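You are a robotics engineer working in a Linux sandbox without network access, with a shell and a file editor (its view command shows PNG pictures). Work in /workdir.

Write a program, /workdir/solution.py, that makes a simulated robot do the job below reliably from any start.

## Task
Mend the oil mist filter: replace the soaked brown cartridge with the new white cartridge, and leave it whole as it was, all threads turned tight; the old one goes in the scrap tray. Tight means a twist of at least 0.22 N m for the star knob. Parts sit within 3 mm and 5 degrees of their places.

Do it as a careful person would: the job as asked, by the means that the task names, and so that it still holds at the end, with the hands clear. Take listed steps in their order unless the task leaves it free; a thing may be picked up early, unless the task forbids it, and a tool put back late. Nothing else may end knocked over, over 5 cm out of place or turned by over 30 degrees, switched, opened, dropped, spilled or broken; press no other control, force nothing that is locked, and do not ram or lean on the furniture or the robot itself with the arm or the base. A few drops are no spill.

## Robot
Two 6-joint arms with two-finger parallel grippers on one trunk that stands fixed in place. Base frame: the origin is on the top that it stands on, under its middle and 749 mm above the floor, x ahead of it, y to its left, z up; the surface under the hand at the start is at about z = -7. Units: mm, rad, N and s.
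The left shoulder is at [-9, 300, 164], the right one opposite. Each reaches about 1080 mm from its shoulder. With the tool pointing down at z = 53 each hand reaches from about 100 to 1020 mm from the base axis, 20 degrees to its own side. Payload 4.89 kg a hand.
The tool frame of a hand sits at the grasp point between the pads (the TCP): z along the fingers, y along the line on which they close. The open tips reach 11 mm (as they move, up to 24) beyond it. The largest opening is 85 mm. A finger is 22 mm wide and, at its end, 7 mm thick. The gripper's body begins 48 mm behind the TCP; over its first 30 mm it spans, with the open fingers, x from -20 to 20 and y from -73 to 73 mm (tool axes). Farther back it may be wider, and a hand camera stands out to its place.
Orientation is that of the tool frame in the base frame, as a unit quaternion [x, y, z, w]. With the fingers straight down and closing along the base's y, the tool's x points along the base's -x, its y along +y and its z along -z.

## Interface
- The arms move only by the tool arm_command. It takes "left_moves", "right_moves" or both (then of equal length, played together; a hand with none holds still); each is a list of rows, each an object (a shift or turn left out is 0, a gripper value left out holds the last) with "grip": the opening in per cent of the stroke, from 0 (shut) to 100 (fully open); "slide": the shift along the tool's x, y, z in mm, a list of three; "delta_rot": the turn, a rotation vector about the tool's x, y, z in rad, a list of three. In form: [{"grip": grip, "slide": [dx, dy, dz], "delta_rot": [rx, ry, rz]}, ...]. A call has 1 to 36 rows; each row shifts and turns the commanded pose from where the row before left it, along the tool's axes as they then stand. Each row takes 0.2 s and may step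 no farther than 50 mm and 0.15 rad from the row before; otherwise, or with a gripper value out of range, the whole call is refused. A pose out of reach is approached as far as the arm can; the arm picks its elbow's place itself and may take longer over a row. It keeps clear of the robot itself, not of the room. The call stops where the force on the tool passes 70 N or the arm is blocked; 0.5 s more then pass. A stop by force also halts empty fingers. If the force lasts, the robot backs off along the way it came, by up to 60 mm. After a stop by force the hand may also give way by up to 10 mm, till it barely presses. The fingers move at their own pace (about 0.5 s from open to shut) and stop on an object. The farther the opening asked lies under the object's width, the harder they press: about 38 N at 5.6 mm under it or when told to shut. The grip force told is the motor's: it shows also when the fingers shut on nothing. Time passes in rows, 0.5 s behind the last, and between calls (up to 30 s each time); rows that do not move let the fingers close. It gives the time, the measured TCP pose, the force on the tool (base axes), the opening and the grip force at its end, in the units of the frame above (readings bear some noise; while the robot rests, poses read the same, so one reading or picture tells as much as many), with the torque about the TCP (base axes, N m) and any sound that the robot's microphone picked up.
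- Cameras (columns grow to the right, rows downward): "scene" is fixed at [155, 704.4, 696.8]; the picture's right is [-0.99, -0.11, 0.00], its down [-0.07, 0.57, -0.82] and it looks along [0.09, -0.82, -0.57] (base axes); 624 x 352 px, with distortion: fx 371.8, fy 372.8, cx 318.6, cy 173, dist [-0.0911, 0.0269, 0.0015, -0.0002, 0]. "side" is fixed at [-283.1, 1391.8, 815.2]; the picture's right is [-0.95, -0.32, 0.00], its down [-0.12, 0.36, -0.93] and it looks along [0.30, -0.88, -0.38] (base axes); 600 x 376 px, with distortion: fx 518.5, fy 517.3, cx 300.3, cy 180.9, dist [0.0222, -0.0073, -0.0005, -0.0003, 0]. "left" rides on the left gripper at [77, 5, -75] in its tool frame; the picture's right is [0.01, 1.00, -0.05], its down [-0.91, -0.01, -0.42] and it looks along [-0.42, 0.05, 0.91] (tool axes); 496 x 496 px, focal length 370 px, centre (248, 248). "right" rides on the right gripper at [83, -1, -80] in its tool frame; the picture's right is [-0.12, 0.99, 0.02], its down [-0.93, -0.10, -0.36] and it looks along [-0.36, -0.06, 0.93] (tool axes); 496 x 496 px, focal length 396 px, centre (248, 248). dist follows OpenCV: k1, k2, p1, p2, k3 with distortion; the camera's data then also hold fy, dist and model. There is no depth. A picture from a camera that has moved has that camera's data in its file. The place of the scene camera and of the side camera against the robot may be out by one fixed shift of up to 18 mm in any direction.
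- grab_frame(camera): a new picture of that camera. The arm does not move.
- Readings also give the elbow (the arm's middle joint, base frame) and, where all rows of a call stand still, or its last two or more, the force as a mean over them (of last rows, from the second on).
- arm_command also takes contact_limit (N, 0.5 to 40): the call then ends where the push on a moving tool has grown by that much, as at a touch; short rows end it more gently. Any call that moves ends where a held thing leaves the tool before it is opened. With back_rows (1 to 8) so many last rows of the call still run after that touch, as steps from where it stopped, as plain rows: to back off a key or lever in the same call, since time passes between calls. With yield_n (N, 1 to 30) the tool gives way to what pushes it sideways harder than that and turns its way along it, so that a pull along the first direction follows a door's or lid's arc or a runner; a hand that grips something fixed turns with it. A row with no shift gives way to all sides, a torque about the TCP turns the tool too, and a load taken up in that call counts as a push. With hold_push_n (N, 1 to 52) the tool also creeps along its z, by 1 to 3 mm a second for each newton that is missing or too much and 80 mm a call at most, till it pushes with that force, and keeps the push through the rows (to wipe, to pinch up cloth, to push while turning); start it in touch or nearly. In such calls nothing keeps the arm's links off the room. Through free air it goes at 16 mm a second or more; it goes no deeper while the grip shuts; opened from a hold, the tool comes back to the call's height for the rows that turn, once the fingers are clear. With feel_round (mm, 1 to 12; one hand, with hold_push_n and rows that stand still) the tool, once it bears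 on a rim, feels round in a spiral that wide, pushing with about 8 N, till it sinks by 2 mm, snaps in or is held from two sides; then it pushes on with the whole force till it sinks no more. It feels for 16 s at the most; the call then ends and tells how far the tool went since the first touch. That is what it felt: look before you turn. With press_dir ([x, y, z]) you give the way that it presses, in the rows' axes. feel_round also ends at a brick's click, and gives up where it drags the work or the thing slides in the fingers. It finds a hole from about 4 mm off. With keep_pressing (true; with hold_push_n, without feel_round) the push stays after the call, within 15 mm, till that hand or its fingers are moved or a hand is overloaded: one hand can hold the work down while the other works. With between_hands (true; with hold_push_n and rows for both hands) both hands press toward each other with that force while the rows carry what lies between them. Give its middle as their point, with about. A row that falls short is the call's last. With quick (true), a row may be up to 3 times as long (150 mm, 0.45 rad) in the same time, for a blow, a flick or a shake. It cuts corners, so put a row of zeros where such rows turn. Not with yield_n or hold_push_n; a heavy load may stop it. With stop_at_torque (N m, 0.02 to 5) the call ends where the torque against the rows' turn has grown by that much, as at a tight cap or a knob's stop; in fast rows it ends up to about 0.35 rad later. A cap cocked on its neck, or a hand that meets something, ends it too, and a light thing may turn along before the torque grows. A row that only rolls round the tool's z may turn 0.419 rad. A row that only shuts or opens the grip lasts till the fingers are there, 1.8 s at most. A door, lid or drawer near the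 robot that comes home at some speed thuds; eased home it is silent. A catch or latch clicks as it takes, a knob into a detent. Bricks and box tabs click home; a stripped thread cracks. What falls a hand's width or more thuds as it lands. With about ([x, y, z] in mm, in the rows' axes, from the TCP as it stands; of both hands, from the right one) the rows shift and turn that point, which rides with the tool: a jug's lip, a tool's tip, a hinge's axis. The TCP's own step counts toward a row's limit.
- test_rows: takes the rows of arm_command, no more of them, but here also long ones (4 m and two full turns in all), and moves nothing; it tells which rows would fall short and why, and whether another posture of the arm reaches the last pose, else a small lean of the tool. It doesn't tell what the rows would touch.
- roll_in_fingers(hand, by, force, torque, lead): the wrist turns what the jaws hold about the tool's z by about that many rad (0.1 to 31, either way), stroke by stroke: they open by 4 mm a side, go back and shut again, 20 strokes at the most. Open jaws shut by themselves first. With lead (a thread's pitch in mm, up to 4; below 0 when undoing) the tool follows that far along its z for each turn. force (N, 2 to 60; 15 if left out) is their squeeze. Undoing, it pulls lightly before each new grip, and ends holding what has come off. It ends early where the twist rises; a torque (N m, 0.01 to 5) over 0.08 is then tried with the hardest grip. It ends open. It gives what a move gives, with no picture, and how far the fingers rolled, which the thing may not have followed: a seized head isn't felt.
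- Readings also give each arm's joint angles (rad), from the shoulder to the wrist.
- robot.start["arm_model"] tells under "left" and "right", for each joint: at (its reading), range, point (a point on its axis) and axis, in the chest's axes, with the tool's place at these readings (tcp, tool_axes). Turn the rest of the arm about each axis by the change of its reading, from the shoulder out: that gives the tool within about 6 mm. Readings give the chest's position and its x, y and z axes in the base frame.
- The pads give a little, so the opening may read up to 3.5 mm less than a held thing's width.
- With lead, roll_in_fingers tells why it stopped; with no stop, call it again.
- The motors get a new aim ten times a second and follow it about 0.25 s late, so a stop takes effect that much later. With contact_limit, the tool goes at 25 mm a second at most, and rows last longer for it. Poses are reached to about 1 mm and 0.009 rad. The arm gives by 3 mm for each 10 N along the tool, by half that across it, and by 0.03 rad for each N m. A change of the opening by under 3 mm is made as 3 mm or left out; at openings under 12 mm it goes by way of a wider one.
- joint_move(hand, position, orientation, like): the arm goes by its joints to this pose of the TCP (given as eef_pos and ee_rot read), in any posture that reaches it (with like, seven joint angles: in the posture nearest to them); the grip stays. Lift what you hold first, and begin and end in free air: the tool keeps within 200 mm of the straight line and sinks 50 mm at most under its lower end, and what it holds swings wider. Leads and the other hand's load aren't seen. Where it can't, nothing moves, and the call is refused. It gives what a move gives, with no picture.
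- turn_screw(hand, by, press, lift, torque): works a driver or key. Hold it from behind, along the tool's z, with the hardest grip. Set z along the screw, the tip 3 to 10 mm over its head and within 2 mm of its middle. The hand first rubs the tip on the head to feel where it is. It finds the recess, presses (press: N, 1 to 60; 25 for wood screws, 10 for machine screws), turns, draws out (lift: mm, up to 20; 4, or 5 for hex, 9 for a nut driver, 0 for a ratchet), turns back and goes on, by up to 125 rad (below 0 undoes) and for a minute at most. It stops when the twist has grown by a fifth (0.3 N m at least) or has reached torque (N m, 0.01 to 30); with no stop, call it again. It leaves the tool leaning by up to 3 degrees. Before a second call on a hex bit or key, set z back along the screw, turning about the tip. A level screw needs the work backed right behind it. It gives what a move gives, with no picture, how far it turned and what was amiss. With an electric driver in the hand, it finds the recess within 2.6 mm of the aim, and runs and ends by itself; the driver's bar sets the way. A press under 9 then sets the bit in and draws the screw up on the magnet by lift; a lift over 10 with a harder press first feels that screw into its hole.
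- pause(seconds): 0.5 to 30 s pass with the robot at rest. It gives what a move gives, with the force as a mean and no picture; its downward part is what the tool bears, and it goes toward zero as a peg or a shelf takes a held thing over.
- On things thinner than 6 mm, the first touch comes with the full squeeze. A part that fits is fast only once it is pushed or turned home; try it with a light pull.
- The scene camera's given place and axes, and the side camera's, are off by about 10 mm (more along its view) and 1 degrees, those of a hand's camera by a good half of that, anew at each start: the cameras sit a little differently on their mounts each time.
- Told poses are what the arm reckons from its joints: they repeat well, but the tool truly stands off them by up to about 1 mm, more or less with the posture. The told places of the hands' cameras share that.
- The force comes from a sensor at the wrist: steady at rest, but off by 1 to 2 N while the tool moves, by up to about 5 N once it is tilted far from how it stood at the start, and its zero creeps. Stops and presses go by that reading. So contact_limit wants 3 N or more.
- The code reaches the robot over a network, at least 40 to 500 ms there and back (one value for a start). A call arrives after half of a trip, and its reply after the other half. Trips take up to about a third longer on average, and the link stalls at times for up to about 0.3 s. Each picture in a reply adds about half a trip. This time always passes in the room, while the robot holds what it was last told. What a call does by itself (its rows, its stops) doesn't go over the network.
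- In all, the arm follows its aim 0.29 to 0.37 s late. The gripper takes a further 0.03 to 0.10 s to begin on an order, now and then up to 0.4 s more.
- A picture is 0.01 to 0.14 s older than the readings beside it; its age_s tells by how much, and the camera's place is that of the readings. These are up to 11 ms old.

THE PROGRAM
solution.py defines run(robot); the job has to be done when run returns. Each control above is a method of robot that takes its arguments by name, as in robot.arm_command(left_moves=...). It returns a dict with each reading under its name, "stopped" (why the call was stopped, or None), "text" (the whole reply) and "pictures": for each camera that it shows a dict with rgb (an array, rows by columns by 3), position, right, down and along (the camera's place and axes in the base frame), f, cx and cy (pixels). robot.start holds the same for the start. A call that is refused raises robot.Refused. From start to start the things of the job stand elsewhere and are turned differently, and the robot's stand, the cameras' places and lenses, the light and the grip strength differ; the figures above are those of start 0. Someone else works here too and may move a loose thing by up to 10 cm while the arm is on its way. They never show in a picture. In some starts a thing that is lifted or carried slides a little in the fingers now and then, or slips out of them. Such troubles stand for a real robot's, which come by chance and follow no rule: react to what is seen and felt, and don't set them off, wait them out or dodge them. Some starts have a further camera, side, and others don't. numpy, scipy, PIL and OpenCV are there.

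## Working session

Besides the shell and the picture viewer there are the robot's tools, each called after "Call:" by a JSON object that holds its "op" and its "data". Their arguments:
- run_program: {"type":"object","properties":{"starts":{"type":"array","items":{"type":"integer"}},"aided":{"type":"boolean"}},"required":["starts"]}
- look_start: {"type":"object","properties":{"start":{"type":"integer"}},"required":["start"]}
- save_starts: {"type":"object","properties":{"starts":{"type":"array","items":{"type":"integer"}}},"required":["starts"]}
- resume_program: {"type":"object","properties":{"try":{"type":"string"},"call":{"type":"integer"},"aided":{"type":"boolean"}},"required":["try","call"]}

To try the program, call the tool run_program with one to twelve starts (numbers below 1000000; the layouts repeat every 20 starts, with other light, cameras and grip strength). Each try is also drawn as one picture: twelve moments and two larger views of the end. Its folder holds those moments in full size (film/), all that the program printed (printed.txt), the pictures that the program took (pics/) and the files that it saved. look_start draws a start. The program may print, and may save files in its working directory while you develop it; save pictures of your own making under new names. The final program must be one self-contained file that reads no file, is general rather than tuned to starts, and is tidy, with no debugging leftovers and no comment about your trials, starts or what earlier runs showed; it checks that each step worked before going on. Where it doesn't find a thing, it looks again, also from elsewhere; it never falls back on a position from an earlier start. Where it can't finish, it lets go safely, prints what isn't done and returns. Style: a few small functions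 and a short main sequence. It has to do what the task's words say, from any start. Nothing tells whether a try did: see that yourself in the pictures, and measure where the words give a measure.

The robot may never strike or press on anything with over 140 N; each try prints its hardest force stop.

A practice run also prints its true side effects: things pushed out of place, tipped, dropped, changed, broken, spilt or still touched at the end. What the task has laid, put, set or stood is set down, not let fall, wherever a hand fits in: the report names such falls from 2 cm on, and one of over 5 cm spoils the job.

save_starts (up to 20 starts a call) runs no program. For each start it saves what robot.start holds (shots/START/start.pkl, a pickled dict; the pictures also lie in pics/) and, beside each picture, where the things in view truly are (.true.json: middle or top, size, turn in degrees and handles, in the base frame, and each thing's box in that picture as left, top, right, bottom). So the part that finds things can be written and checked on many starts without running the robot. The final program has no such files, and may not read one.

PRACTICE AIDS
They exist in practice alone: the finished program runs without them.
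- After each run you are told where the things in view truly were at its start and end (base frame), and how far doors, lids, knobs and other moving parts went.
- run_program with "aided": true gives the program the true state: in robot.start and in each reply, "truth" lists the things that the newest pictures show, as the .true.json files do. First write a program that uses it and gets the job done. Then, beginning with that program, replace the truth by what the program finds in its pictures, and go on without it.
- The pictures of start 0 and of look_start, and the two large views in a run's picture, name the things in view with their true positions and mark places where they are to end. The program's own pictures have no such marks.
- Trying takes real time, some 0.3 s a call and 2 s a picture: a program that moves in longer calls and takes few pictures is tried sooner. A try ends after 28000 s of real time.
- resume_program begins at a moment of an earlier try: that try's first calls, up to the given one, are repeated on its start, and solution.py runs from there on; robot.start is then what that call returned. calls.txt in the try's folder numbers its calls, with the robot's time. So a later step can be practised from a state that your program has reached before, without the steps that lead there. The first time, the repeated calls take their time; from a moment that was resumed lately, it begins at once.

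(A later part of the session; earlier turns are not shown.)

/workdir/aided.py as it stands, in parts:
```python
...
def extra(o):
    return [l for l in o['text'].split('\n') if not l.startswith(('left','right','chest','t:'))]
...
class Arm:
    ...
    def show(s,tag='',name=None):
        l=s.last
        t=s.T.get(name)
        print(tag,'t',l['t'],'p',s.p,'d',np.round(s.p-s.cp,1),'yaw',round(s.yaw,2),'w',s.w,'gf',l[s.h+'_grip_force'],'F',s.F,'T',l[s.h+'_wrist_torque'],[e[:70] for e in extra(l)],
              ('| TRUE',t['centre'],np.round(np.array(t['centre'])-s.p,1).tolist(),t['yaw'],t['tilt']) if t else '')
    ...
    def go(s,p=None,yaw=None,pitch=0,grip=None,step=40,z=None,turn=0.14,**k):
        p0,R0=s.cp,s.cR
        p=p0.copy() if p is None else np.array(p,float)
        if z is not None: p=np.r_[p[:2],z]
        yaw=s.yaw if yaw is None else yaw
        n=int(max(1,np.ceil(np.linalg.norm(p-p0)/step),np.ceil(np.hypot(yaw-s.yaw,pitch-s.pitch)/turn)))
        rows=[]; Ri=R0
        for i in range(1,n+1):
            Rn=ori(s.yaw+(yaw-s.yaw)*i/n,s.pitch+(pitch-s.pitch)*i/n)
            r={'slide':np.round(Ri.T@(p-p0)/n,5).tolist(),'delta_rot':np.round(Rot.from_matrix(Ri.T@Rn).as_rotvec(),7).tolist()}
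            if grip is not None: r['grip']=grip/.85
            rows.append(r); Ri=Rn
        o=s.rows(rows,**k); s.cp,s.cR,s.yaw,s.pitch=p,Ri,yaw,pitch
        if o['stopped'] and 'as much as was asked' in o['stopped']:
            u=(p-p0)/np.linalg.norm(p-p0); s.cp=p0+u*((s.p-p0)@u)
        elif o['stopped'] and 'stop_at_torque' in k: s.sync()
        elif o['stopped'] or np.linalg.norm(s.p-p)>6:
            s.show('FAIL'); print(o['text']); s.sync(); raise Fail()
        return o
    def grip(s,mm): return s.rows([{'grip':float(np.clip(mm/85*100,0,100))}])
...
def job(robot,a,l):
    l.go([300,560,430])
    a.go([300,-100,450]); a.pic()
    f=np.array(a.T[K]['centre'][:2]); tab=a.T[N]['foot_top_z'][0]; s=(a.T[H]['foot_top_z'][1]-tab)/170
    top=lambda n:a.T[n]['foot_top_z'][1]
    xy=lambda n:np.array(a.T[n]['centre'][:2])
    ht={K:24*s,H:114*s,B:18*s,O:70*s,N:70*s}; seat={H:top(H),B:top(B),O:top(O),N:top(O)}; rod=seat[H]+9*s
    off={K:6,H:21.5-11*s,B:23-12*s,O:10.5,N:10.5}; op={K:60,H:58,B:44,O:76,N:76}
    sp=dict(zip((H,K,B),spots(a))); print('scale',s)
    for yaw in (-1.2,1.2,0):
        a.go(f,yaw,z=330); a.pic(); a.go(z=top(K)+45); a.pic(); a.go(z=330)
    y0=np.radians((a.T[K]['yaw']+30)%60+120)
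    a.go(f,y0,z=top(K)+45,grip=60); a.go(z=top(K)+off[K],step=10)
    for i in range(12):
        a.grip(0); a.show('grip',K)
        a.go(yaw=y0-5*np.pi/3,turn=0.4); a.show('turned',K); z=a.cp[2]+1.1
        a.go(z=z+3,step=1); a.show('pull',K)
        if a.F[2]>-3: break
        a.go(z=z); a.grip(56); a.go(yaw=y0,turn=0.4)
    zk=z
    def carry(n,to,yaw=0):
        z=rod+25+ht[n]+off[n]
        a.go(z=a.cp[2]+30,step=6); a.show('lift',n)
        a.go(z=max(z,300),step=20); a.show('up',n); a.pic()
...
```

```bash
cd /workdir; d=$(ls -d runs/* | tail -1); cat $d/printed.txt
```

```text
spot (np.float64(-118.68927728629038), array([ 320, -310]), np.float64(10.483259488427677))
spot (np.float64(-220.6009981269553), array([ 440, -350]), np.float64(15.85724462792058))
spot (np.float64(-257.58898958115714), array([190,  30]), np.float64(-10.985612255421557))
scale 1.0470588235294118
grip t 33.3 p [ 222.7 -113.8  205.7] d [-0.3  0.2  1.7] yaw 2.39 w 42.1 gf 37.9 F [0.  0.3 0.3] T [-0.02, -0.01, 0.04] [] ('| TRUE', [223.0, -114.0, 185.0], [0.3, -0.2, -20.7], 47.0, 0)
turned t 36.7 p [ 222.8 -114.3  204.5] d [-0.2 -0.3  0.5] yaw -2.84 w 42.1 gf 37.7 F [-4.6  3.8  0. ] T [-0.06, -0.11, 0.05] [] ('| TRUE', [223.0, -114.0, 184.0], [0.2, 0.3, -20.5], 134.0, 0)
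pull t 38.5 p [ 222.8 -114.3  204.5] d [-0.2 -0.3 -3.6] yaw -2.84 w 42.1 gf 37.9 F [ -1.6   6.3 -10.6] T [-0.08, -0.17, 0.01] [] ('| TRUE', [223.0, -114.0, 184.0], [0.2, 0.3, -20.5], 134.0, 0)
grip t 46.9 p [ 224.  -114.3  206.6] d [ 1.  -0.3  1.5] yaw 2.39 w 42.1 gf 37.8 F [-0.8 -1.3  1.3] T [0.15, -0.05, 0.03] [] ('| TRUE', [223.0, -114.0, 184.0], [-1.0, 0.3, -22.6], 134.0, 0)
turned t 51.1 p [ 222.3 -114.6  205.8] d [-0.7 -0.6  0.7] yaw -2.84 w 42.1 gf 36.8 F [-2.8  0.5  0.1] T [0.09, 0.12, 0.62] [] ('| TRUE', [223.0, -114.0, 183.0], [0.7, 0.6, -22.8], -133.0, 0)
pull t 53.1 p [ 222.3 -114.6  205.9] d [-0.7 -0.6 -3.3] yaw -2.84 w 41.8 gf 36.3 F [-2.5  1.4 -9.8] T [0.0, 0.19, -0.36] [] ('| TRUE', [223.0, -114.0, 183.0], [0.7, 0.6, -22.9], -133.0, 0)
grip t 61.8 p [ 223.5 -114.4  207.2] d [ 0.5 -0.4  1. ] yaw 2.39 w 41.8 gf 38.0 F [1.2 5.9 0. ] T [0.22, 0.05, 0.3] [] ('| TRUE', [223.0, -114.0, 183.0], [-0.5, 0.4, -24.2], -133.0, 0)
turned t 66.0 p [ 222.9 -114.5  207. ] d [-0.1 -0.5  0.8] yaw -2.84 w 42.1 gf 34.9 F [-4.4  3.3  0.5] T [0.05, 0.02, 0.68] [] ('| TRUE', [223.0, -114.0, 183.0], [0.1, 0.5, -24.0], -134.0, 0)
pull t 67.8 p [ 222.7 -114.5  207.2] d [-0.3 -0.5 -3.1] yaw -2.84 w 42.1 gf 34.9 F [ -4.    2.3 -10.5] T [-0.38, -0.41, 0.0] [] ('| TRUE', [223.0, -114.0, 183.0], [0.3, 0.5, -24.2], -134.0, 0)
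grip t 76.2 p [ 223.9 -114.4  208.4] d [ 0.9 -0.4  1.1] yaw 2.39 w 42.1 gf 38.1 F [1.7 5.4 0.5] T [0.4, 0.09, 0.2] [] ('| TRUE', [223.0, -114.0, 183.0], [-0.9, 0.4, -25.4], -134.0, 0)
turned t 80.5 p [ 222.7 -114.4  208.2] d [-0.3 -0.4  0.9] yaw -2.84 w 42.1 gf 34.8 F [-4.6  3.3  0.3] T [-0.27, -0.25, 0.26] [] ('| TRUE', [223.0, -114.0, 183.0], [0.3, 0.4, -25.2], -135.0, 0)
pull t 82.2 p [ 222.7 -114.4  208.4] d [-0.3 -0.4 -3. ] yaw -2.84 w 42.1 gf 35.1 F [ -3.8   1.9 -10.1] T [-0.38, -0.37, -0.28] [] ('| TRUE', [223.0, -114.0, 183.0], [0.3, 0.4, -25.4], -135.0, 0)
grip t 90.2 p [ 223.7 -114.3  209.3] d [ 0.7 -0.3  0.9] yaw 2.39 w 42.1 gf 37.6 F [-1.4  2.   0.2] T [0.82, -0.21, -0.22] [] ('| TRUE', [223.0, -114.0, 183.0], [-0.7, 0.3, -26.3], -135.0, 0)
turned t 94.5 p [ 222.6 -114.8  208.8] d [-0.4 -0.8  0.4] yaw -2.84 w 42.1 gf 36.9 F [-3.8 -0.9  1.5] T [0.35, 0.29, 0.61] [] ('| TRUE', [223.0, -114.0, 183.0], [0.4, 0.8, -25.8], -137.0, 0)
pull t 96.3 p [ 222.6 -114.8  208.9] d [-0.4 -0.8 -3.6] yaw -2.84 w 42.1 gf 36.9 F [-4.4  1.3 -9.7] T [-0.37, -0.44, -0.18] [] ('| TRUE', [223.0, -114.0, 183.0], [0.4, 0.8, -25.9], -137.0, 0)
grip t 104.7 p [ 223.8 -114.2  210.7] d [ 0.8 -0.2  1.2] yaw 2.39 w 42.1 gf 37.6 F [0.6 5.7 0.1] T [-0.53, 0.32, 0.14] [] ('| TRUE', [223.0, -114.0, 183.0], [-0.8, 0.2, -27.7], -137.0, 0)
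turned t 108.3 p [ 222.8 -114.3  210.5] d [-0.2 -0.3  1. ] yaw -2.84 w 41.8 gf 37.7 F [-2.7  0.5  1.3] T [-0.04, -0.04, 0.93] [] ('| TRUE', [223.0, -114.0, 183.0], [0.2, 0.3, -27.5], -138.0, 0)
pull t 110.1 p [ 222.8 -114.4  210.6] d [-0.2 -0.4 -3. ] yaw -2.84 w 42.1 gf 37.9 F [-3.   0.  -9.3] T [-0.02, 0.18, -0.14] [] ('| TRUE', [223.0, -114.0, 183.0], [0.2, 0.4, -27.6], -138.0, 0)
grip t 118.5 p [ 223.7 -114.4  211.1] d [ 0.7 -0.4  0.5] yaw 2.39 w 42.1 gf 37.6 F [-2.2 -1.5  2.6] T [0.4, -0.2, -0.23] [] ('| TRUE', [223.0, -114.0, 183.0], [-0.7, 0.4, -28.1], -138.0, 0)
turned t 122.7 p [ 223.  -114.2  211.1] d [ 0.  -0.2  0.5] yaw -2.84 w 41.8 gf 36.3 F [-3.9  0.8  0.4] T [-0.48, -0.39, 0.39] [] ('| TRUE', [223.0, -114.0, 183.0], [0.0, 0.2, -28.1], -139.0, 0)
pull t 124.5 p [ 223.  -114.3  211.2] d [ 0.  -0.3 -3.5] yaw -2.84 w 41.8 gf 36.2 F [ -4.2   6.5 -10.4] T [-0.38, -0.45, 0.12] [] ('| TRUE', [223.0, -114.0, 183.0], [0.0, 0.3, -28.2], -139.0, 0)
grip t 132.5 p [ 224.  -114.2  212.6] d [ 1.  -0.2  0.9] yaw 2.39 w 41.8 gf 38.0 F [ 1.9  2.3 -0.3] T [-0.22, 0.14, 0.3] [] ('| TRUE', [223.0, -114.0, 183.0], [-1.0, 0.2, -29.6], -139.0, 0)
turned t 136.8 p [ 223.  -114.1  212.4] d [ 0.  -0.1  0.7] yaw -2.84 w 41.8 gf 35.2 F [-4.4  1.   0.6] T [-0.43, -0.31, 0.32] [] ('| TRUE', [223.0, -114.0, 183.0], [0.0, 0.1, -29.4], -140.0, 0)
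pull t 138.6 p [ 223.  -114.3  212.4] d [ 0.  -0.3 -3.4] yaw -2.84 w 41.8 gf 35.2 F [ -2.6   5.9 -11.1] T [0.1, 0.0, 0.61] [] ('| TRUE', [223.0, -114.0, 183.0], [0.0, 0.3, -29.4], -140.0, 0)
grip t 147.0 p [ 223.8 -114.4  213.2] d [ 0.8 -0.4  0.4] yaw 2.39 w 41.8 gf 38.3 F [-2.  -1.9  3.1] T [0.18, -0.06, -0.24] [] ('| TRUE', [223.0, -114.0, 183.0], [-0.8, 0.4, -30.2], -140.0, 0)
turned t 151.2 p [ 222.7 -114.6  213. ] d [-0.3 -0.6  0.2] yaw -2.84 w 41.8 gf 37.3 F [-2.3 -1.5  0.4] T [0.47, 0.41, 0.54] [] ('| TRUE', [223.0, -114.0, 183.0], [0.3, 0.6, -30.0], -141.0, 0)
pull t 153.0 p [ 222.7 -114.6  213.2] d [-0.3 -0.6 -3.7] yaw -2.84 w 41.8 gf 37.7 F [-4.   0.9 -9.4] T [-0.28, -0.28, -0.2] [] ('| TRUE', [223.0, -114.0, 183.0], [0.3, 0.6, -30.2], -141.0, 0)
grip t 161.2 p [ 223.8 -114.4  214.3] d [ 0.8 -0.4  0.4] yaw 2.39 w 41.8 gf 38.2 F [-2.   2.   2.6] T [0.18, -0.02, -0.25] [] ('| TRUE', [223.0, -114.0, 183.0], [-0.8, 0.4, -31.3], -141.0, 0)
turned t 164.8 p [ 222.6 -114.4  214.3] d [-0.4 -0.4  0.4] yaw -2.84 w 41.8 gf 37.6 F [-3.1  0.4  1.3] T [0.03, 0.05, 1.0] [] ('| TRUE', [223.0, -114.0, 183.0], [0.4, 0.4, -31.3], -141.0, 0)
pull t 166.6 p [ 222.6 -114.5  214.4] d [-0.4 -0.5 -3.6] yaw -2.84 w 41.8 gf 37.5 F [ -2.7  -0.5 -10.3] T [0.48, 0.38, 0.5] [] ('| TRUE', [223.0, -114.0, 183.0], [0.4, 0.5, -31.4], -142.0, 0)
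grip t 174.6 p [ 223.7 -114.3  216.1] d [ 0.7 -0.3  1.1] yaw 2.39 w 41.8 gf 36.7 F [0.5 4.9 0.7] T [0.06, -0.03, 0.17] [] ('| TRUE', [223.0, -114.0, 183.0], [-0.7, 0.3, -33.1], -142.0, 0)
FAIL t 175.8 p [ 224.7 -115.4  220. ] d [ 1.7 -1.4  5. ] yaw -2.84 w 0.0 gf 28.6 F [-0.2 -0.7  3.3] T [0.03, 0.11, -0.01] ['stopped in row 3 (right hand): the held thing left the tool; the comma'] 
t: 175.8
left_eef_pos: [300.0, 560.1, 429.5]
left_ee_rot: [-0.001, 1.0, 0.0, 0.0]
left_ft_force: [-0.2, 0.0, 0.1]
left_wrist_torque: [0.0, -0.01, -0.01]
left_width: 85.3
left_grip_force: 0.0
left_joint angles: [-1.031, -0.546, 0.0, 1.74, 1.194, 1.571, -1.03]
left_elbow: [-46.9, 227.0, 526.9]
right_eef_pos: [224.7, -115.4, 220.0]
right_ee_rot: [0.964, -0.266, 0.0, -0.001]
right_ft_force: [-0.2, -0.7, 3.3]
right_wrist_torque: [0.03, 0.11, -0.01]
right_width: 0.0
right_grip_force: 28.6
right_joint angles: [0.675, -0.389, 0.0, 2.206, 1.817, 1.569, -1.929]
right_elbow: [-70.1, -515.0, 557.0]
right joints allow a turn about the tool's z of: [4.887, -1.047]
chest position: [-0.1, 0.1, 164.2]
chest axes: [[1.0, 0.0, 0.0], [0.0, 1.0, 0.0], [0.0, 0.0, 1.0]]
stopped in row 3 (right hand): the held thing left the tool; the commanded pose is now the measured one
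{'white cartridge': ([299.0, 1.0, 29.0], 0), 'brass retainer': ([223.0, -114.0, 134.0], 0), 'filter hood': ([223.0, -114.0, 111.0], 0), 'star knob': ([223.0, -114.0, 183.0], 0), 'soaked brown cartridge': ([223.0, -114.0, 88.0], 0), 'mist scrap': (None, None), 'leaflet': ([454.0, -66.0, 120.0], 0), 'scrap tray': ([227.0, 164.0, 8.0], 0)}
after t 180.0 p [ 224.8 -115.4  220. ] d [0.1 0.  0. ] yaw 2.6 w 0.0 gf 28.0 F [ 0.  -0.2  1.6] T [-0.01, 0.09, -0.01] [] 
{'white cartridge': ([299.0, 1.0, 29.0], 0), 'brass retainer': ([223.0, -114.0, 134.0], 0), 'filter hood': ([223.0, -114.0, 111.0], 0), 'star knob': ([223.0, -114.0, 183.0], 0), 'soaked brown cartridge': ([223.0, -114.0, 88.0], 0), 'mist scrap': (None, None), 'leaflet': ([454.0, -66.0, 120.0], 0), 'scrap tray': ([227.0, 164.0, 8.0], 0)}
after t 184.2 p [ 224.8 -115.4  220. ] d [0.1 0.  0. ] yaw 2.6 w 0.0 gf 27.4 F [0.3 0.1 1.6] T [0.0, 0.12, 0.0] [] 
{'white cartridge': ([299.0, 1.0, 29.0], 0), 'brass retainer': ([223.0, -114.0, 134.0], 0), 'filter hood': ([223.0, -114.0, 111.0], 0), 'star knob': ([223.0, -114.0, 183.0], 0), 'soaked brown cartridge': ([223.0, -114.0, 88.0], 0), 'mist scrap': (None, None), 'leaflet': ([454.0, -66.0, 120.0], 0), 'scrap tray': ([227.0, 164.0, 8.0], 0)}
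after t 188.4 p [ 224.8 -115.4  220. ] d [0.1 0.  0. ] yaw 2.6 w 0.0 gf 28.2 F [0.5 0.1 1.3] T [0.01, 0.13, 0.0] [] 
```

```bash
cd /workdir; python3 - <<'E'
s=open('aided.py').read()
s=s.replace("y0=np.radians((a.T[K]['yaw']+30)%60+120)","y0=-2.0")
s=s.replace("a.go(yaw=y0-5*np.pi/3,turn=0.4); a.show('turned',K); z=a.cp[2]+1.1","a.go(yaw=y0+5*np.pi/3,turn=0.4); z=a.cp[2]+1.1")
s=s.replace("a.grip(0); a.show('grip',K)\n","a.grip(0)\n")
s=s.replace("a.show('FAIL'); print(o['text']);","a.show('FAIL'); print(extra(o));")
open('aided.py','w').write(s)
E
cp aided.py solution.py
```

```text
(no output)
```

Call:
{"op": "run_program", "data": {"starts": [8], "aided": true}}

```text
start 8: the program ran to its end; ended at 167 s after 93 calls; force stops 0; side effects: mist hood is still touched; picture: runs/006_start8/film.png
truly, at the start (base frame, mm): white cartridge middle [244.0, -203.0, 27.0], turned -141.0 degrees; brass retainer middle [264.0, -74.0, 132.0], turned -98.0 degrees; filter hood middle [264.0, -74.0, 109.0], turned -98.0 degrees; star knob middle [264.0, -74.0, 181.0], turned -98.0 degrees; soaked brown cartridge middle [264.0, -74.0, 86.0], turned -98.0 degrees; mist scrap top [345.0, 118.0, -5.0], turned -78.0 degrees; leaflet middle [532.0, -114.0, 129.0], turned -98.0 degrees
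truly, at the end (base frame, mm): white cartridge middle [244.0, -203.0, 27.0], turned -141.0 degrees; brass retainer middle [264.0, -74.0, 132.0], turned -98.0 degrees; filter hood middle [193.0, 83.0, 262.0], turned -99.0 degrees; star knob middle [332.0, -290.0, 3.0], turned 16.0 degrees; soaked brown cartridge middle [264.0, -74.0, 86.0], turned -98.0 degrees; mist scrap top [345.0, 118.0, -5.0], turned -78.0 degrees; scrap tray middle [345.0, 118.0, 7.0], turned -78.0 degrees
1.7 F [ 0.4 -0.2 -2.5] T [-0.01, 0.03, -0.02] [] ('| TRUE', [264.0, -73.0, 262.0], [-0.3, 0.4, -68.8], -99.0, 0)
FAIL t 154.9 p [193.5  82.7 331.4] d [ 13.5 -27.3   0.3] yaw 0 w 37.2 gf 31.9 F [ 0.4  0.2 -1. ] T [-0.04, 0.03, -0.02] [] 
t: 154.9
left_eef_pos: [299.3, 560.3, 430.7]
left_ee_rot: [0.0, 1.0, 0.0, 0.0]
left_ft_force: [0.2, -0.2, 0.2]
left_wrist_torque: [0.0, 0.0, 0.0]
left_width: 85.1
left_grip_force: 0.0
left_joint angles: [-1.035, -0.546, 0.0, 1.737, 1.189, 1.571, -1.035]
left_elbow: [-47.2, 227.0, 527.1]
right_eef_pos: [193.5, 82.7, 331.4]
right_ee_rot: [0.0, 1.0, 0.001, 0.001]
right_ft_force: [0.4, 0.2, -1.0]
right_wrist_torque: [-0.04, 0.03, -0.02]
right_width: 37.2
right_grip_force: 31.9
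right_joint angles: [1.051, 0.024, 0.0, 1.587, 1.613, 1.571, 1.051]
right_elbow: [59.0, -408.0, 589.2]
right hand out of reach, approached as far as the arm can: row 6 (row 6: the arm would meet the other arm; short by 31.0 mm and 0.0 rad)
right joints allow a turn about the tool's z of: [0.0, -1.92]
chest position: [-0.0, -0.2, 163.9]
chest axes: [[1.0, 0.0, 0.0], [0.0, 1.0, 0.0], [0.0, 0.0, 1.0]]
{'white cartridge': ([244.0, -203.0, 27.0], 0), 'brass retainer': ([264.0, -74.0, 132.0], 0), 'filter hood': ([193.0, 84.0, 262.0], 0), 'star knob': ([332.0, -290.0, 3.0], 0), 'soaked brown cartridge': ([264.0, -74.0, 86.0], 0), 'mist scrap': (None, None), 'leaflet': ([532.0, -114.0, 129.0], 0), 'scrap tray': ([345.0, 118.0, 7.0], 0)}
after t 159.0 p [193.5  82.7 330.9] d [ 0.   0.  -0.5] yaw 0.0 w 37.2 gf 32.0 F [ 0.4  0.1 -1.3] T [-0.02, 0.03, -0.01] [] 
{'white cartridge': ([244.0, -203.0, 27.0], 0), 'brass retainer': ([264.0, -74.0, 132.0], 0), 'filter hood': ([193.0, 83.0, 262.0], 0), 'star knob': ([332.0, -290.0, 3.0], 0), 'soaked brown cartridge': ([264.0, -74.0, 86.0], 0), 'mist scrap': (None, None), 'leaflet': ([532.0, -114.0, 129.0], 0), 'scrap tray': ([345.0, 118.0, 7.0], 0)}
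after t 163.1 p [193.5  82.7 330.9] d [ 0.   0.  -0.5] yaw 0.0 w 37.2 gf 31.7 F [ 0.3  0.  -1.5] T [-0.01, 0.03, -0.01] [] 
{'white cartridge': ([244.0, -203.0, 27.0], 0), 'brass retainer': ([264.0, -74.0, 132.0], 0), 'filter hood': ([193.0, 83.0, 262.0], 0), 'star knob': ([332.0, -290.0, 3.0], 0), 'soaked brown cartridge': ([264.0, -74.0, 86.0], 0), 'mist scrap': (None, None), 'leaflet': ([532.0, -114.0, 129.0], 0), 'scrap tray': ([345.0, 118.0, 7.0], 0)}
after t 167.1 p [193.5  82.8 330.9] d [ 0.   0.1 -0.5] yaw 0.0 w 37.2 gf 32.0 F [ 0.4  0.2 -1.5] T [-0.04, 0.02, -0.02] []
```

```bash
cd /workdir; d=$(ls -d runs/* | tail -1); cat $d/printed.txt | sed 's/stopped in row//; s/(right hand): the//; s/  */ /g'
```

```text
spot (np.float64(-102.2671500763285), array([180, 110]), np.float64(10.950231097289873))
spot (np.float64(-125.85836269662454), array([ 330, -290]), np.float64(12.331516789419396))
spot (np.float64(-141.86451338609066), array([ 140, -160]), np.float64(0.9039429571010373))
scale 1.0411764705882354
pull t 39.1 p [265. -74.5 200.7] d [ 1. -0.5 -2.4] yaw 3.24 w 40.5 gf 31.6 F [ 1.7 -1.8 -4.7] T [-0.31, -0.15, 0.01] [] ('| TRUE', [264.0, -74.0, 182.0], [-1.0, 0.5, -18.7], -158.0, 0)
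pull t 52.2 p [264.9 -74.6 201.8] d [ 0.9 -0.6 -2.4] yaw 3.24 w 40.5 gf 31.9 F [ 5.4 1.7 -6.2] T [-0.28, -0.18, 0.02] [] ('| TRUE', [264.0, -74.0, 183.0], [-0.9, 0.6, -18.8], 142.0, 0)
pull t 65.7 p [264.7 -74.5 202.3] d [ 0.7 -0.5 -3. ] yaw 3.24 w 40.5 gf 31.2 F [ 1.7 -2.1 -8.6] T [-0.09, -0.13, 0.01] [] ('| TRUE', [264.0, -74.0, 184.0], [-0.7, 0.5, -18.3], 82.0, 0)
pull t 78.7 p [264.9 -74.6 203.4] d [ 0.9 -0.6 -3. ] yaw 3.24 w 40.5 gf 30.8 F [ 5.1 -0.3 -7.2] T [-0.08, -0.09, -0.01] [] ('| TRUE', [264.0, -74.0, 185.0], [-0.9, 0.6, -18.4], 22.0, 0)
pull t 92.1 p [264.7 -74.5 204.3] d [ 0.7 -0.5 -3.2] yaw 3.24 w 40.5 gf 32.0 F [ 1.8 -1. -7.2] T [-0.23, -0.18, -0.04] [] ('| TRUE', [264.0, -74.0, 186.0], [-0.7, 0.5, -18.3], -38.0, 0)
pull t 105.4 p [265. -74.5 205.1] d [ 1. -0.5 -3.5] yaw 3.24 w 40.5 gf 32.2 F [ 5.7 -0.7 -7.9] T [-0.02, -0.08, -0.03] [] ('| TRUE', [264.0, -74.0, 187.0], [-1.0, 0.5, -18.1], -98.0, 0)
pull t 118.8 p [263.8 -73.5 208.9] d [-0.2 0.5 -0.8] yaw 3.24 w 40.5 gf 31.4 F [ 0. 0.5 -0.5] T [-0.07, -0.02, -0.03] [] ('| TRUE', [262.0, -73.0, 191.0], [-1.8, 0.5, -17.9], -159.0, 0)
lift t 120.6 p [263.9 -73.7 239.4] d [-0.1 0.3 -0.3] yaw 3.24 w 40.5 gf 31.4 F [ 0.1 0.6 -0.5] T [-0.1, -0.02, -0.02] [] ('| TRUE', [262.0, -73.0, 222.0], [-1.9, 0.7, -17.4], -159.0, 0)
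up t 122.2 p [263.7 -73.4 300. ] d [-0.3 0.6 0. ] yaw 3.24 w 40.5 gf 31.7 F [-0.1 0.6 -0.3] T [-0.1, -0.02, -0.02] [] ('| TRUE', [262.0, -73.0, 282.0], [-1.7, 0.4, -18.0], -159.0, 0)
carried t 128.0 p [ 330. -289.4 299.6] d [ 0. 0.6 -0.4] yaw 0 w 40.5 gf 32.2 F [0. 0.4 0.2] T [-0.08, -0.01, -0.01] [] ('| TRUE', [332.0, -289.0, 282.0], [2.0, 0.4, -17.6], 16.0, 0)
down t 133.2 p [ 330. -289.7 21. ] d [0. 0.3 0. ] yaw 0 w 40.5 gf 31.4 F [0.3 0. 1.2] T [-0.04, -0.02, 0.01] [' 11 force on the tool changed by as mu'] ('| TRUE', [332.0, -290.0, 3.0], [2.0, -0.3, -18.0], 16.0, 0)
left t 135.9 p [ 329.7 -290. 71.9] d [-0.3 0. -0.1] yaw 0 w 60.4 gf 0.1 F [-0.3 0.7 -0.1] T [-0.12, -0.06, -0.01] [] ('| TRUE', [332.0, -290.0, 3.0], [2.3, 0.0, -68.9], 16.0, 0)
above t 142.5 p [264.4 -73.2 248. ] d [0.4 0.8 0. ] yaw 0 w 57.2 gf 0.1 F [0.3 0.6 0.8] T [-0.09, 0.03, 0.01] [] ('| TRUE', [264.0, -74.0, 109.0], [-0.4, -0.8, -139.0], -98.0, 0)
at t 147.3 p [264.4 -73. 177.8] d [ 0.4 1. -0.2] yaw 0 w 57.2 gf 0.0 F [0.1 0.4 0.5] T [-0.07, -0.01, 0.01] [] ('| TRUE', [264.0, -74.0, 109.0], [-0.4, -1.0, -68.8], -98.0, 0)
grip t 148.5 p [264.6 -74.1 178. ] d [ 0.6 -0.1 -0. ] yaw 0 w 37.2 gf 31.8 F [-0.2 -5.6 1.7] T [0.22, 0.01, 0.0] [] ('| TRUE', [264.0, -74.0, 109.0], [-0.6, 0.1, -69.0], -99.0, 0)
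lift t 150.5 p [264.1 -74.1 206.1] d [ 0.1 -0.1 -1.9] yaw 0 w 37.2 gf 31.8 F [ 1.3 -3.1 -2.8] T [-0.06, -0.11, -0.01] [] ('| TRUE', [264.0, -74.0, 137.0], [-0.1, 0.1, -69.1], -99.0, 0)
up t 152.7 p [264.3 -73.4 330.8] d [ 0.3 0.6 -0.3] yaw 0 w 37.2 gf 31.7 F [ 0.4 -0.2 -2.5] T [-0.01, 0.03, -0.02] [] ('| TRUE', [264.0, -73.0, 262.0], [-0.3, 0.4, -68.8], -99.0, 0)
FAIL t 154.9 p [193.5 82.7 331.4] d [ 13.5 -27.3 0.3] yaw 0 w 37.2 gf 31.9 F [ 0.4 0.2 -1. ] T [-0.04, 0.03, -0.02] [] 
t: 154.9
left_eef_pos: [299.3, 560.3, 430.7]
left_ee_rot: [0.0, 1.0, 0.0, 0.0]
left_ft_force: [0.2, -0.2, 0.2]
left_wrist_torque: [0.0, 0.0, 0.0]
left_width: 85.1
left_grip_force: 0.0
left_joint angles: [-1.035, -0.546, 0.0, 1.737, 1.189, 1.571, -1.035]
left_elbow: [-47.2, 227.0, 527.1]
right_eef_pos: [193.5, 82.7, 331.4]
right_ee_rot: [0.0, 1.0, 0.001, 0.001]
right_ft_force: [0.4, 0.2, -1.0]
right_wrist_torque: [-0.04, 0.03, -0.02]
right_width: 37.2
right_grip_force: 31.9
right_joint angles: [1.051, 0.024, 0.0, 1.587, 1.613, 1.571, 1.051]
right_elbow: [59.0, -408.0, 589.2]
right hand out of reach, approached as far as the arm can: row 6 (row 6: the arm would meet the other arm; short by 31.0 mm and 0.0 rad)
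right joints allow a turn about the tool's z of: [0.0, -1.92]
chest position: [-0.0, -0.2, 163.9]
chest axes: [[1.0, 0.0, 0.0], [0.0, 1.0, 0.0], [0.0, 0.0, 1.0]]
{'white cartridge': ([244.0, -203.0, 27.0], 0), 'brass retainer': ([264.0, -74.0, 132.0], 0), 'filter hood': ([193.0, 84.0, 262.0], 0), 'star knob': ([332.0, -290.0, 3.0], 0), 'soaked brown cartridge': ([264.0, -74.0, 86.0], 0), 'mist scrap': (None, None), 'leaflet': ([532.0, -114.0, 129.0], 0), 'scrap tray': ([345.0, 118.0, 7.0], 0)}
after t 159.0 p [193.5 82.7 330.9] d [ 0. 0. -0.5] yaw 0.0 w 37.2 gf 32.0 F [ 0.4 0.1 -1.3] T [-0.02, 0.03, -0.01] [] 
{'white cartridge': ([244.0, -203.0, 27.0], 0), 'brass retainer': ([264.0, -74.0, 132.0], 0), 'filter hood': ([193.0, 83.0, 262.0], 0), 'star knob': ([332.0, -290.0, 3.0], 0), 'soaked brown cartridge': ([264.0, -74.0, 86.0], 0), 'mist scrap': (None, None), 'leaflet': ([532.0, -114.0, 129.0], 0), 'scrap tray': ([345.0, 118.0, 7.0], 0)}
after t 163.1 p [193.5 82.7 330.9] d [ 0. 0. -0.5] yaw 0.0 w 37.2 gf 31.7 F [ 0.3 0. -1.5] T [-0.01, 0.03, -0.01] [] 
{'white cartridge': ([244.0, -203.0, 27.0], 0), 'brass retainer': ([264.0, -74.0, 132.0], 0), 'filter hood': ([193.0, 83.0, 262.0], 0), 'star knob': ([332.0, -290.0, 3.0], 0), 'soaked brown cartridge': ([264.0, -74.0, 86.0], 0), 'mist scrap': (None, None), 'leaflet': ([532.0, -114.0, 129.0], 0), 'scrap tray': ([345.0, 118.0, 7.0], 0)}
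after t 167.1 p [193.5 82.8 330.9] d [ 0. 0.1 -0.5] yaw 0.0 w 37.2 gf 32.0 F [ 0.4 0.2 -1.5] T [-0.04, 0.02, -0.02] [] 
```

```bash
cd /workdir; python3 - <<'E'
s=open('aided.py').read()
s=s.replace("l.go([300,560,430])","l.go([520,480,450],0.6); l.go([190,880,450],1.5); print(l.last['left_joint angles'])")
s=s.replace("print(extra(o));","print([x for x in o['text'].split('\\n') if len(x)>90]);")
s=s.replace("a.show('FAIL'); print(o['text']);","").replace("s.show('FAIL'); print(o['text']);","s.show('FAIL'); print([x for x in o['text'].split('\\n') if len(x)>90]);")
open('aided.py','w').write(s)
E
cp aided.py solution.py
```

```text
(no output)
```

Call:
{"op": "run_program", "data": {"starts": [1,5,6], "aided": true}}

```text
start 1: the program ran to its end; ended at 246 s after 147 calls; force stops 0; side effects: none; picture: runs/007_start1/film.png
truly, at the start (base frame, mm): white cartridge middle [208.0, 52.0, 36.0], turned -74.0 degrees; brass retainer middle [316.0, -67.0, 141.0], turned -83.0 degrees; filter hood middle [316.0, -67.0, 118.0], turned -83.0 degrees; star knob middle [316.0, -67.0, 190.0], turned -83.0 degrees; soaked brown cartridge middle [316.0, -67.0, 95.0], turned -83.0 degrees; mist scrap top [251.0, 274.0, 3.0], turned -85.0 degrees; leaflet middle [520.0, -91.0, 137.0], turned -80.0 degrees
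truly, at the end (base frame, mm): white cartridge middle [208.0, 52.0, 36.0], turned -74.0 degrees; brass retainer middle [311.0, 119.0, 9.0], turned -82.0 degrees; filter hood middle [270.0, -221.0, 59.0], turned -83.0 degrees; star knob middle [170.0, -141.0, 12.0], turned -27.0 degrees; soaked brown cartridge middle [252.0, 273.0, 40.0], turned -82.0 degrees; mist scrap top [251.0, 274.0, 3.0], turned -85.0 degrees; scrap tray middle [251.0, 274.0, 13.0], turned -85.0 degrees
 ('| TRUE', [316.0, -68.0, 95.0], [-0.2, -0.2, -47.4], -82.0, 0)
lift t 219.8 p [315.9 -68.1 172.7] d [-0.1 -1.1  0.2] yaw 0 w 54.1 gf 39.8 F [ 0.1  0.5 -1.3] T [-0.07, 0.01, -0.02] [] ('| TRUE', [316.0, -68.0, 125.0], [0.1, 0.1, -47.7], -82.0, 0)
up t 222.1 p [315.5 -68.4 299.9] d [-0.5 -1.4 -0.1] yaw 0 w 54.1 gf 39.5 F [ 0.   0.4 -1.5] T [-0.04, 0.0, 0.0] [] ('| TRUE', [316.0, -68.0, 252.0], [0.5, 0.4, -47.9], -82.0, 0)
carried t 225.0 p [251.2 273.7 299.6] d [ 0.2 -0.3 -0.4] yaw 0 w 54.1 gf 39.3 F [ 0.1  0.2 -0.8] T [0.0, 0.0, 0.0] [] ('| TRUE', [251.0, 274.0, 252.0], [-0.2, 0.3, -47.6], -82.0, 0)
down t 229.8 p [251.9 273.6  87.4] d [ 0.9 -0.4  0. ] yaw 0 w 54.1 gf 39.1 F [ 0.1  0.4 -0.3] T [-0.01, -0.05, 0.03] ['stopped in row 10 (right hand): the force on the tool changed by as mu'] ('| TRUE', [252.0, 273.0, 40.0], [0.1, -0.6, -47.4], -82.0, 0)
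FAIL t 232.7 p [251.8 273.1 122.7] d [  0.8  -0.9 -14.5] yaw 0 w 76.4 gf 0.1 F [ 0.3  0.4 -0.5] T [-0.05, 0.03, -0.02] [] 
['right hand out of reach, approached as far as the arm can: row 4 (row 4: the arm would meet the other arm; short by 13.0 mm and 0.0 rad)']
{'white cartridge': ([208.0, 52.0, 36.0], 0), 'brass retainer': ([311.0, 119.0, 9.0], 0), 'filter hood': ([270.0, -221.0, 59.0], 0), 'star knob': ([170.0, -141.0, 12.0], 0), 'soaked brown cartridge': ([252.0, 273.0, 40.0], 0), 'mist scrap': (None, None), 'leaflet': ([520.0, -91.0, 137.0], 0), 'scrap tray': ([251.0, 274.0, 13.0], 0)}
after t 237.0 p [251.9 273.2 122.6] d [ 0.1  0.1 -0.1] yaw 0.0 w 76.4 gf 0.1 F [ 0.6  0.6 -0.3] T [-0.07, 0.08, -0.02] [] 
{'white cartridge': ([208.0, 52.0, 36.0], 0), 'brass retainer': ([311.0, 119.0, 9.0], 0), 'filter hood': ([270.0, -221.0, 59.0], 0), 'star knob': ([170.0, -141.0, 12.0], 0), 'soaked brown cartridge': ([252.0, 273.0, 40.0], 0), 'mist scrap': (None, None), 'leaflet': ([520.0, -91.0, 137.0], 0), 'scrap tray': ([251.0, 274.0, 13.0], 0)}
after t 241.3 p [251.9 273.2 122.6] d [ 0.1  0.1 -0.1] yaw 0.0 w 76.4 gf 0.0 F [ 0.3  0.4 -0.5] T [-0.05, 0.03, -0.01] [] 
{'white cartridge': ([208.0, 52.0, 36.0], 0), 'brass retainer': ([311.0, 119.0, 9.0], 0), 'filter hood': ([270.0, -221.0, 59.0], 0), 'star knob': ([170.0, -141.0, 12.0], 0), 'soaked brown cartridge': ([252.0, 273.0, 40.0], 0), 'mist scrap': (None, None), 'leaflet': ([520.0, -91.0, 137.0], 0), 'scrap tray': ([251.0, 274.0, 13.0], 0)}
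after t 245.6 p [251.9 273.2 122.6] d [ 0.1  0.1 -0.1] yaw 0.0 w 76.4 gf 0.2 F [ 0.3  0.8 -0.8] T [-0.1, 0.02, -0.02] []

start 5: the program ran to its end; ended at 307 s after 201 calls; force stops 0; side effects: none; picture: runs/007_start5/film.png
truly, at the start (base frame, mm): white cartridge middle [229.0, 57.0, 28.0], turned -31.0 degrees; brass retainer middle [270.0, -138.0, 125.0], turned -96.0 degrees; filter hood middle [270.0, -138.0, 104.0], turned -96.0 degrees; star knob middle [270.0, -138.0, 171.0], turned -105.0 degrees; soaked brown cartridge middle [270.0, -138.0, 82.0], turned -96.0 degrees; mist scrap top [277.0, 229.0, -1.0], turned -97.0 degrees; leaflet middle [515.0, -89.0, 120.0], turned -106.0 degrees
truly, at the end (base frame, mm): white cartridge middle [270.0, -138.0, 82.0], turned -27.0 degrees; brass retainer middle [270.0, -138.0, 125.0], turned -103.0 degrees; filter hood middle [371.0, -11.0, 50.0], turned -98.0 degrees; star knob middle [330.0, -320.0, 6.0], turned 11.0 degrees; soaked brown cartridge middle [276.0, 228.0, 33.0], turned -100.0 degrees; mist scrap top [277.0, 229.0, -1.0], turned -97.0 degrees; leaflet middle [515.0, -89.0, 120.0], turned -106.0 degrees; scrap tray middle [277.0, 229.0, 10.0], turned -97.0 degrees
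 0.4 -1.2 -1.3] T [0.18, 0.05, 0.02] [] ('| TRUE', [270.0, -138.0, 125.0], [0.3, 0.5, -86.6], -103.0, 0)
above t 286.3 p [369.7 -11.7 185.4] d [-0.3 -0.7  0.4] yaw 0 w 58.0 gf 0.2 F [ 0.1 -1.3 -0.3] T [0.19, 0.02, 0.03] [] ('| TRUE', [370.0, -11.0, 50.0], [0.3, 0.7, -135.4], -97.0, 0)
at t 291.0 p [369.9 -11.5 116.2] d [-0.1 -0.5  0.2] yaw 0 w 58.0 gf 0.1 F [-0.3 -1.1  0. ] T [0.14, -0.07, 0.03] [] ('| TRUE', [370.0, -11.0, 50.0], [0.1, 0.5, -66.2], -97.0, 0)
grip t 292.4 p [369.8 -11.6 116.2] d [-0.2 -0.6  0.2] yaw 0 w 34.4 gf 36.2 F [-0.6 -1.1  0.1] T [0.14, -0.04, 0.04] [] ('| TRUE', [369.0, -11.0, 50.0], [-0.8, 0.6, -66.2], -97.0, 0)
lift t 294.4 p [369.8 -11.9 145.8] d [-0.2 -0.9 -0.2] yaw 0 w 34.4 gf 36.1 F [ 0.7 -0.9 -1.7] T [0.14, 0.1, 0.01] [] ('| TRUE', [369.0, -11.0, 79.0], [-0.8, 0.9, -66.8], -97.0, 0)
FAIL t 295.8 p [370.  -11.5 208.9] d [   0.    -0.5 -103. ] yaw 0 w 0.0 gf 26.1 F [ 0.2 -1.4 -0.7] T [0.19, 0.02, 0.05] ['stopped in row 4 (right hand): the held thing left the tool; the comma'] 
['stopped in row 4 (right hand): the held thing left the tool; the commanded pose is now the measured one']
{'white cartridge': ([270.0, -138.0, 82.0], 0), 'brass retainer': ([270.0, -138.0, 125.0], 0), 'filter hood': ([371.0, -11.0, 50.0], 0), 'star knob': ([330.0, -320.0, 6.0], 0), 'soaked brown cartridge': ([276.0, 228.0, 33.0], 0), 'mist scrap': (None, None), 'leaflet': ([515.0, -89.0, 120.0], 0), 'scrap tray': ([277.0, 229.0, 10.0], 0)}
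after t 299.6 p [370.  -11.5 209. ] d [0.  0.  0.1] yaw 0.0 w 0.0 gf 26.1 F [ 0.  -1.5 -0.6] T [0.2, -0.01, 0.05] [] 
{'white cartridge': ([270.0, -138.0, 82.0], 0), 'brass retainer': ([270.0, -138.0, 125.0], 0), 'filter hood': ([371.0, -11.0, 50.0], 0), 'star knob': ([330.0, -320.0, 6.0], 0), 'soaked brown cartridge': ([276.0, 228.0, 33.0], 0), 'mist scrap': (None, None), 'leaflet': ([515.0, -89.0, 120.0], 0), 'scrap tray': ([277.0, 229.0, 10.0], 0)}
after t 303.6 p [370.  -11.5 209. ] d [0.  0.  0.1] yaw 0.0 w 0.0 gf 26.0 F [-0.1 -1.7 -0.7] T [0.23, -0.02, 0.04] [] 
{'white cartridge': ([270.0, -138.0, 82.0], 0), 'brass retainer': ([270.0, -138.0, 125.0], 0), 'filter hood': ([371.0, -11.0, 50.0], 0), 'star knob': ([330.0, -320.0, 6.0], 0), 'soaked brown cartridge': ([276.0, 228.0, 33.0], 0), 'mist scrap': (None, None), 'leaflet': ([515.0, -89.0, 120.0], 0), 'scrap tray': ([277.0, 229.0, 10.0], 0)}
after t 307.4 p [370.  -11.5 209. ] d [0.  0.  0.1] yaw 0.0 w 0.0 gf 25.7 F [-0.1 -1.7 -0.8] T [0.23, -0.02, 0.05] []

start 6: the program ran to its end; ended at 433 s after 270 calls; force stops 0; side effects: none; picture: runs/007_start6/film.png
truly, at the start (base frame, mm): white cartridge middle [269.0, 29.0, 32.0], turned 30.0 degrees; brass retainer middle [274.0, -158.0, 132.0], turned -101.0 degrees; filter hood middle [274.0, -158.0, 110.0], turned -101.0 degrees; star knob middle [274.0, -158.0, 179.0], turned -101.0 degrees; soaked brown cartridge middle [274.0, -158.0, 88.0], turned -101.0 degrees; mist scrap top [322.0, 188.0, 1.0], turned -86.0 degrees; leaflet middle [533.0, -149.0, 122.0], turned -106.0 degrees
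truly, at the end (base frame, mm): white cartridge middle [274.0, -158.0, 88.0], turned 29.0 degrees; brass retainer middle [274.0, -158.0, 132.0], turned -102.0 degrees; filter hood middle [274.0, -158.0, 110.0], turned -105.0 degrees; star knob middle [274.0, -158.0, 179.0], turned 119.0 degrees; soaked brown cartridge middle [322.0, 188.0, 36.0], turned -103.0 degrees; mist scrap top [322.0, 188.0, 1.0], turned -86.0 degrees; leaflet middle [533.0, -149.0, 122.0], turned -106.0 degrees
 0.2 -0.6 -0. ] yaw -2.2 w 38.4 gf 36.1 F [ 0.   0.5 -0.1] T [-0.03, -0.08, 0.0] [] ('| TRUE', [274.0, -158.0, 181.0], [-0.2, 0.6, -18.1], 129.0, 0)
screw t 396.5 p [ 274.2 -158.7  198.5] d [ 0.2 -0.7  0.5] yaw -2.2 w 38.4 gf 36.1 F [4.3 0.5 2.3] T [-0.02, 0.28, 0.05] [] ('| TRUE', [274.0, -158.0, 180.0], [-0.2, 0.7, -18.5], -171.0, 0)
screw t 412.4 p [ 273.7 -158.8  197.4] d [-0.3 -0.8  0.5] yaw -2.2 w 38.8 gf 35.9 F [-1.7  1.9  2.8] T [-0.26, -0.35, 0.02] [] ('| TRUE', [274.0, -158.0, 179.0], [0.3, 0.8, -18.4], -111.0, 0)
screw t 423.5 p [ 274.5 -158.3  196.8] d [0. 0. 0.] yaw 0.89 w 38.8 gf 35.4 F [-1.3  0.8  0.1] T [0.24, -0.05, -0.28] ['stopped in row 16 (right hand): the torque grew by the amount asked; t'] ('| TRUE', [274.0, -158.0, 179.0], [-0.5, 0.3, -17.8], 126.0, 0)
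tight t 424.4 p [ 274.6 -158.3  196.8] d [0.1 0.  0. ] yaw 0.87 w 38.8 gf 35.8 F [-0.2 -1.5  1.4] T [0.43, 0.53, 0.21] [] ('| TRUE', [274.0, -158.0, 179.0], [-0.6, 0.3, -17.8], 126.0, 0)
tight t 425.2 p [ 274.6 -158.3  196.8] d [0.1 0.  0. ] yaw 0.85 w 38.8 gf 35.5 F [-0.7  1.3  0. ] T [-0.43, -0.63, 0.13] [] ('| TRUE', [274.0, -158.0, 179.0], [-0.6, 0.3, -17.8], 125.0, 0)
tight t 426.1 p [ 274.6 -158.3  196.7] d [ 0.1  0.  -0.1] yaw 0.83 w 38.4 gf 35.6 F [-1.2  0.5 -0.1] T [0.0, -0.23, 0.35] [] ('| TRUE', [274.0, -158.0, 179.0], [-0.6, 0.3, -17.7], 124.0, 0)
tight t 426.9 p [ 274.6 -158.3  196.7] d [ 0.1  0.  -0.1] yaw 0.81 w 38.8 gf 35.8 F [-1.4  0.8  0. ] T [-0.08, -0.47, 0.36] [] ('| TRUE', [274.0, -158.0, 179.0], [-0.6, 0.3, -17.7], 123.0, 0)
tight t 427.8 p [ 274.6 -158.2  196.7] d [ 0.1  0.1 -0.1] yaw 0.79 w 38.8 gf 35.4 F [-1.1  0.9  0.1] T [-0.43, -0.61, 0.19] [] ('| TRUE', [274.0, -158.0, 179.0], [-0.6, 0.2, -17.7], 122.0, 0)
tight t 428.6 p [ 274.6 -158.2  196.7] d [ 0.1  0.1 -0.1] yaw 0.77 w 38.8 gf 35.0 F [ 0.2 -1.9  1.3] T [0.39, 0.27, 0.12] [] ('| TRUE', [274.0, -158.0, 179.0], [-0.6, 0.2, -17.7], 121.0, 0)
tight t 429.5 p [ 274.6 -158.1  196.6] d [ 0.1  0.2 -0.2] yaw 0.75 w 38.8 gf 35.8 F [-1.   1.   0.1] T [-0.51, -0.45, 0.02] [] ('| TRUE', [274.0, -158.0, 179.0], [-0.6, 0.1, -17.6], 120.0, 0)
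tight t 430.4 p [ 274.6 -158.1  196.5] d [ 0.1  0.2 -0.3] yaw 0.73 w 38.8 gf 35.3 F [ 0.9 -1.3  0.2] T [0.43, 0.32, 0.51] [] ('| TRUE', [274.0, -158.0, 179.0], [-0.6, 0.1, -17.5], 119.0, 0)
end t 432.7 p [ 274.4 -158.   299.9] d [-0.1  0.3 -0.1] yaw 0.73 w 60.4 gf 0.0 F [ 0.1  0.2 -1.3] T [-0.01, 0.01, -0.02] [] ('| TRUE', [274.0, -158.0, 179.0], [-0.4, 0.0, -120.9], 119.0, 0)
```

```bash
cd /workdir; ls runs
```

```text
002_start0
003_start0
004_start0
005_start0
006_start8
007_start1
007_start5
007_start6
```

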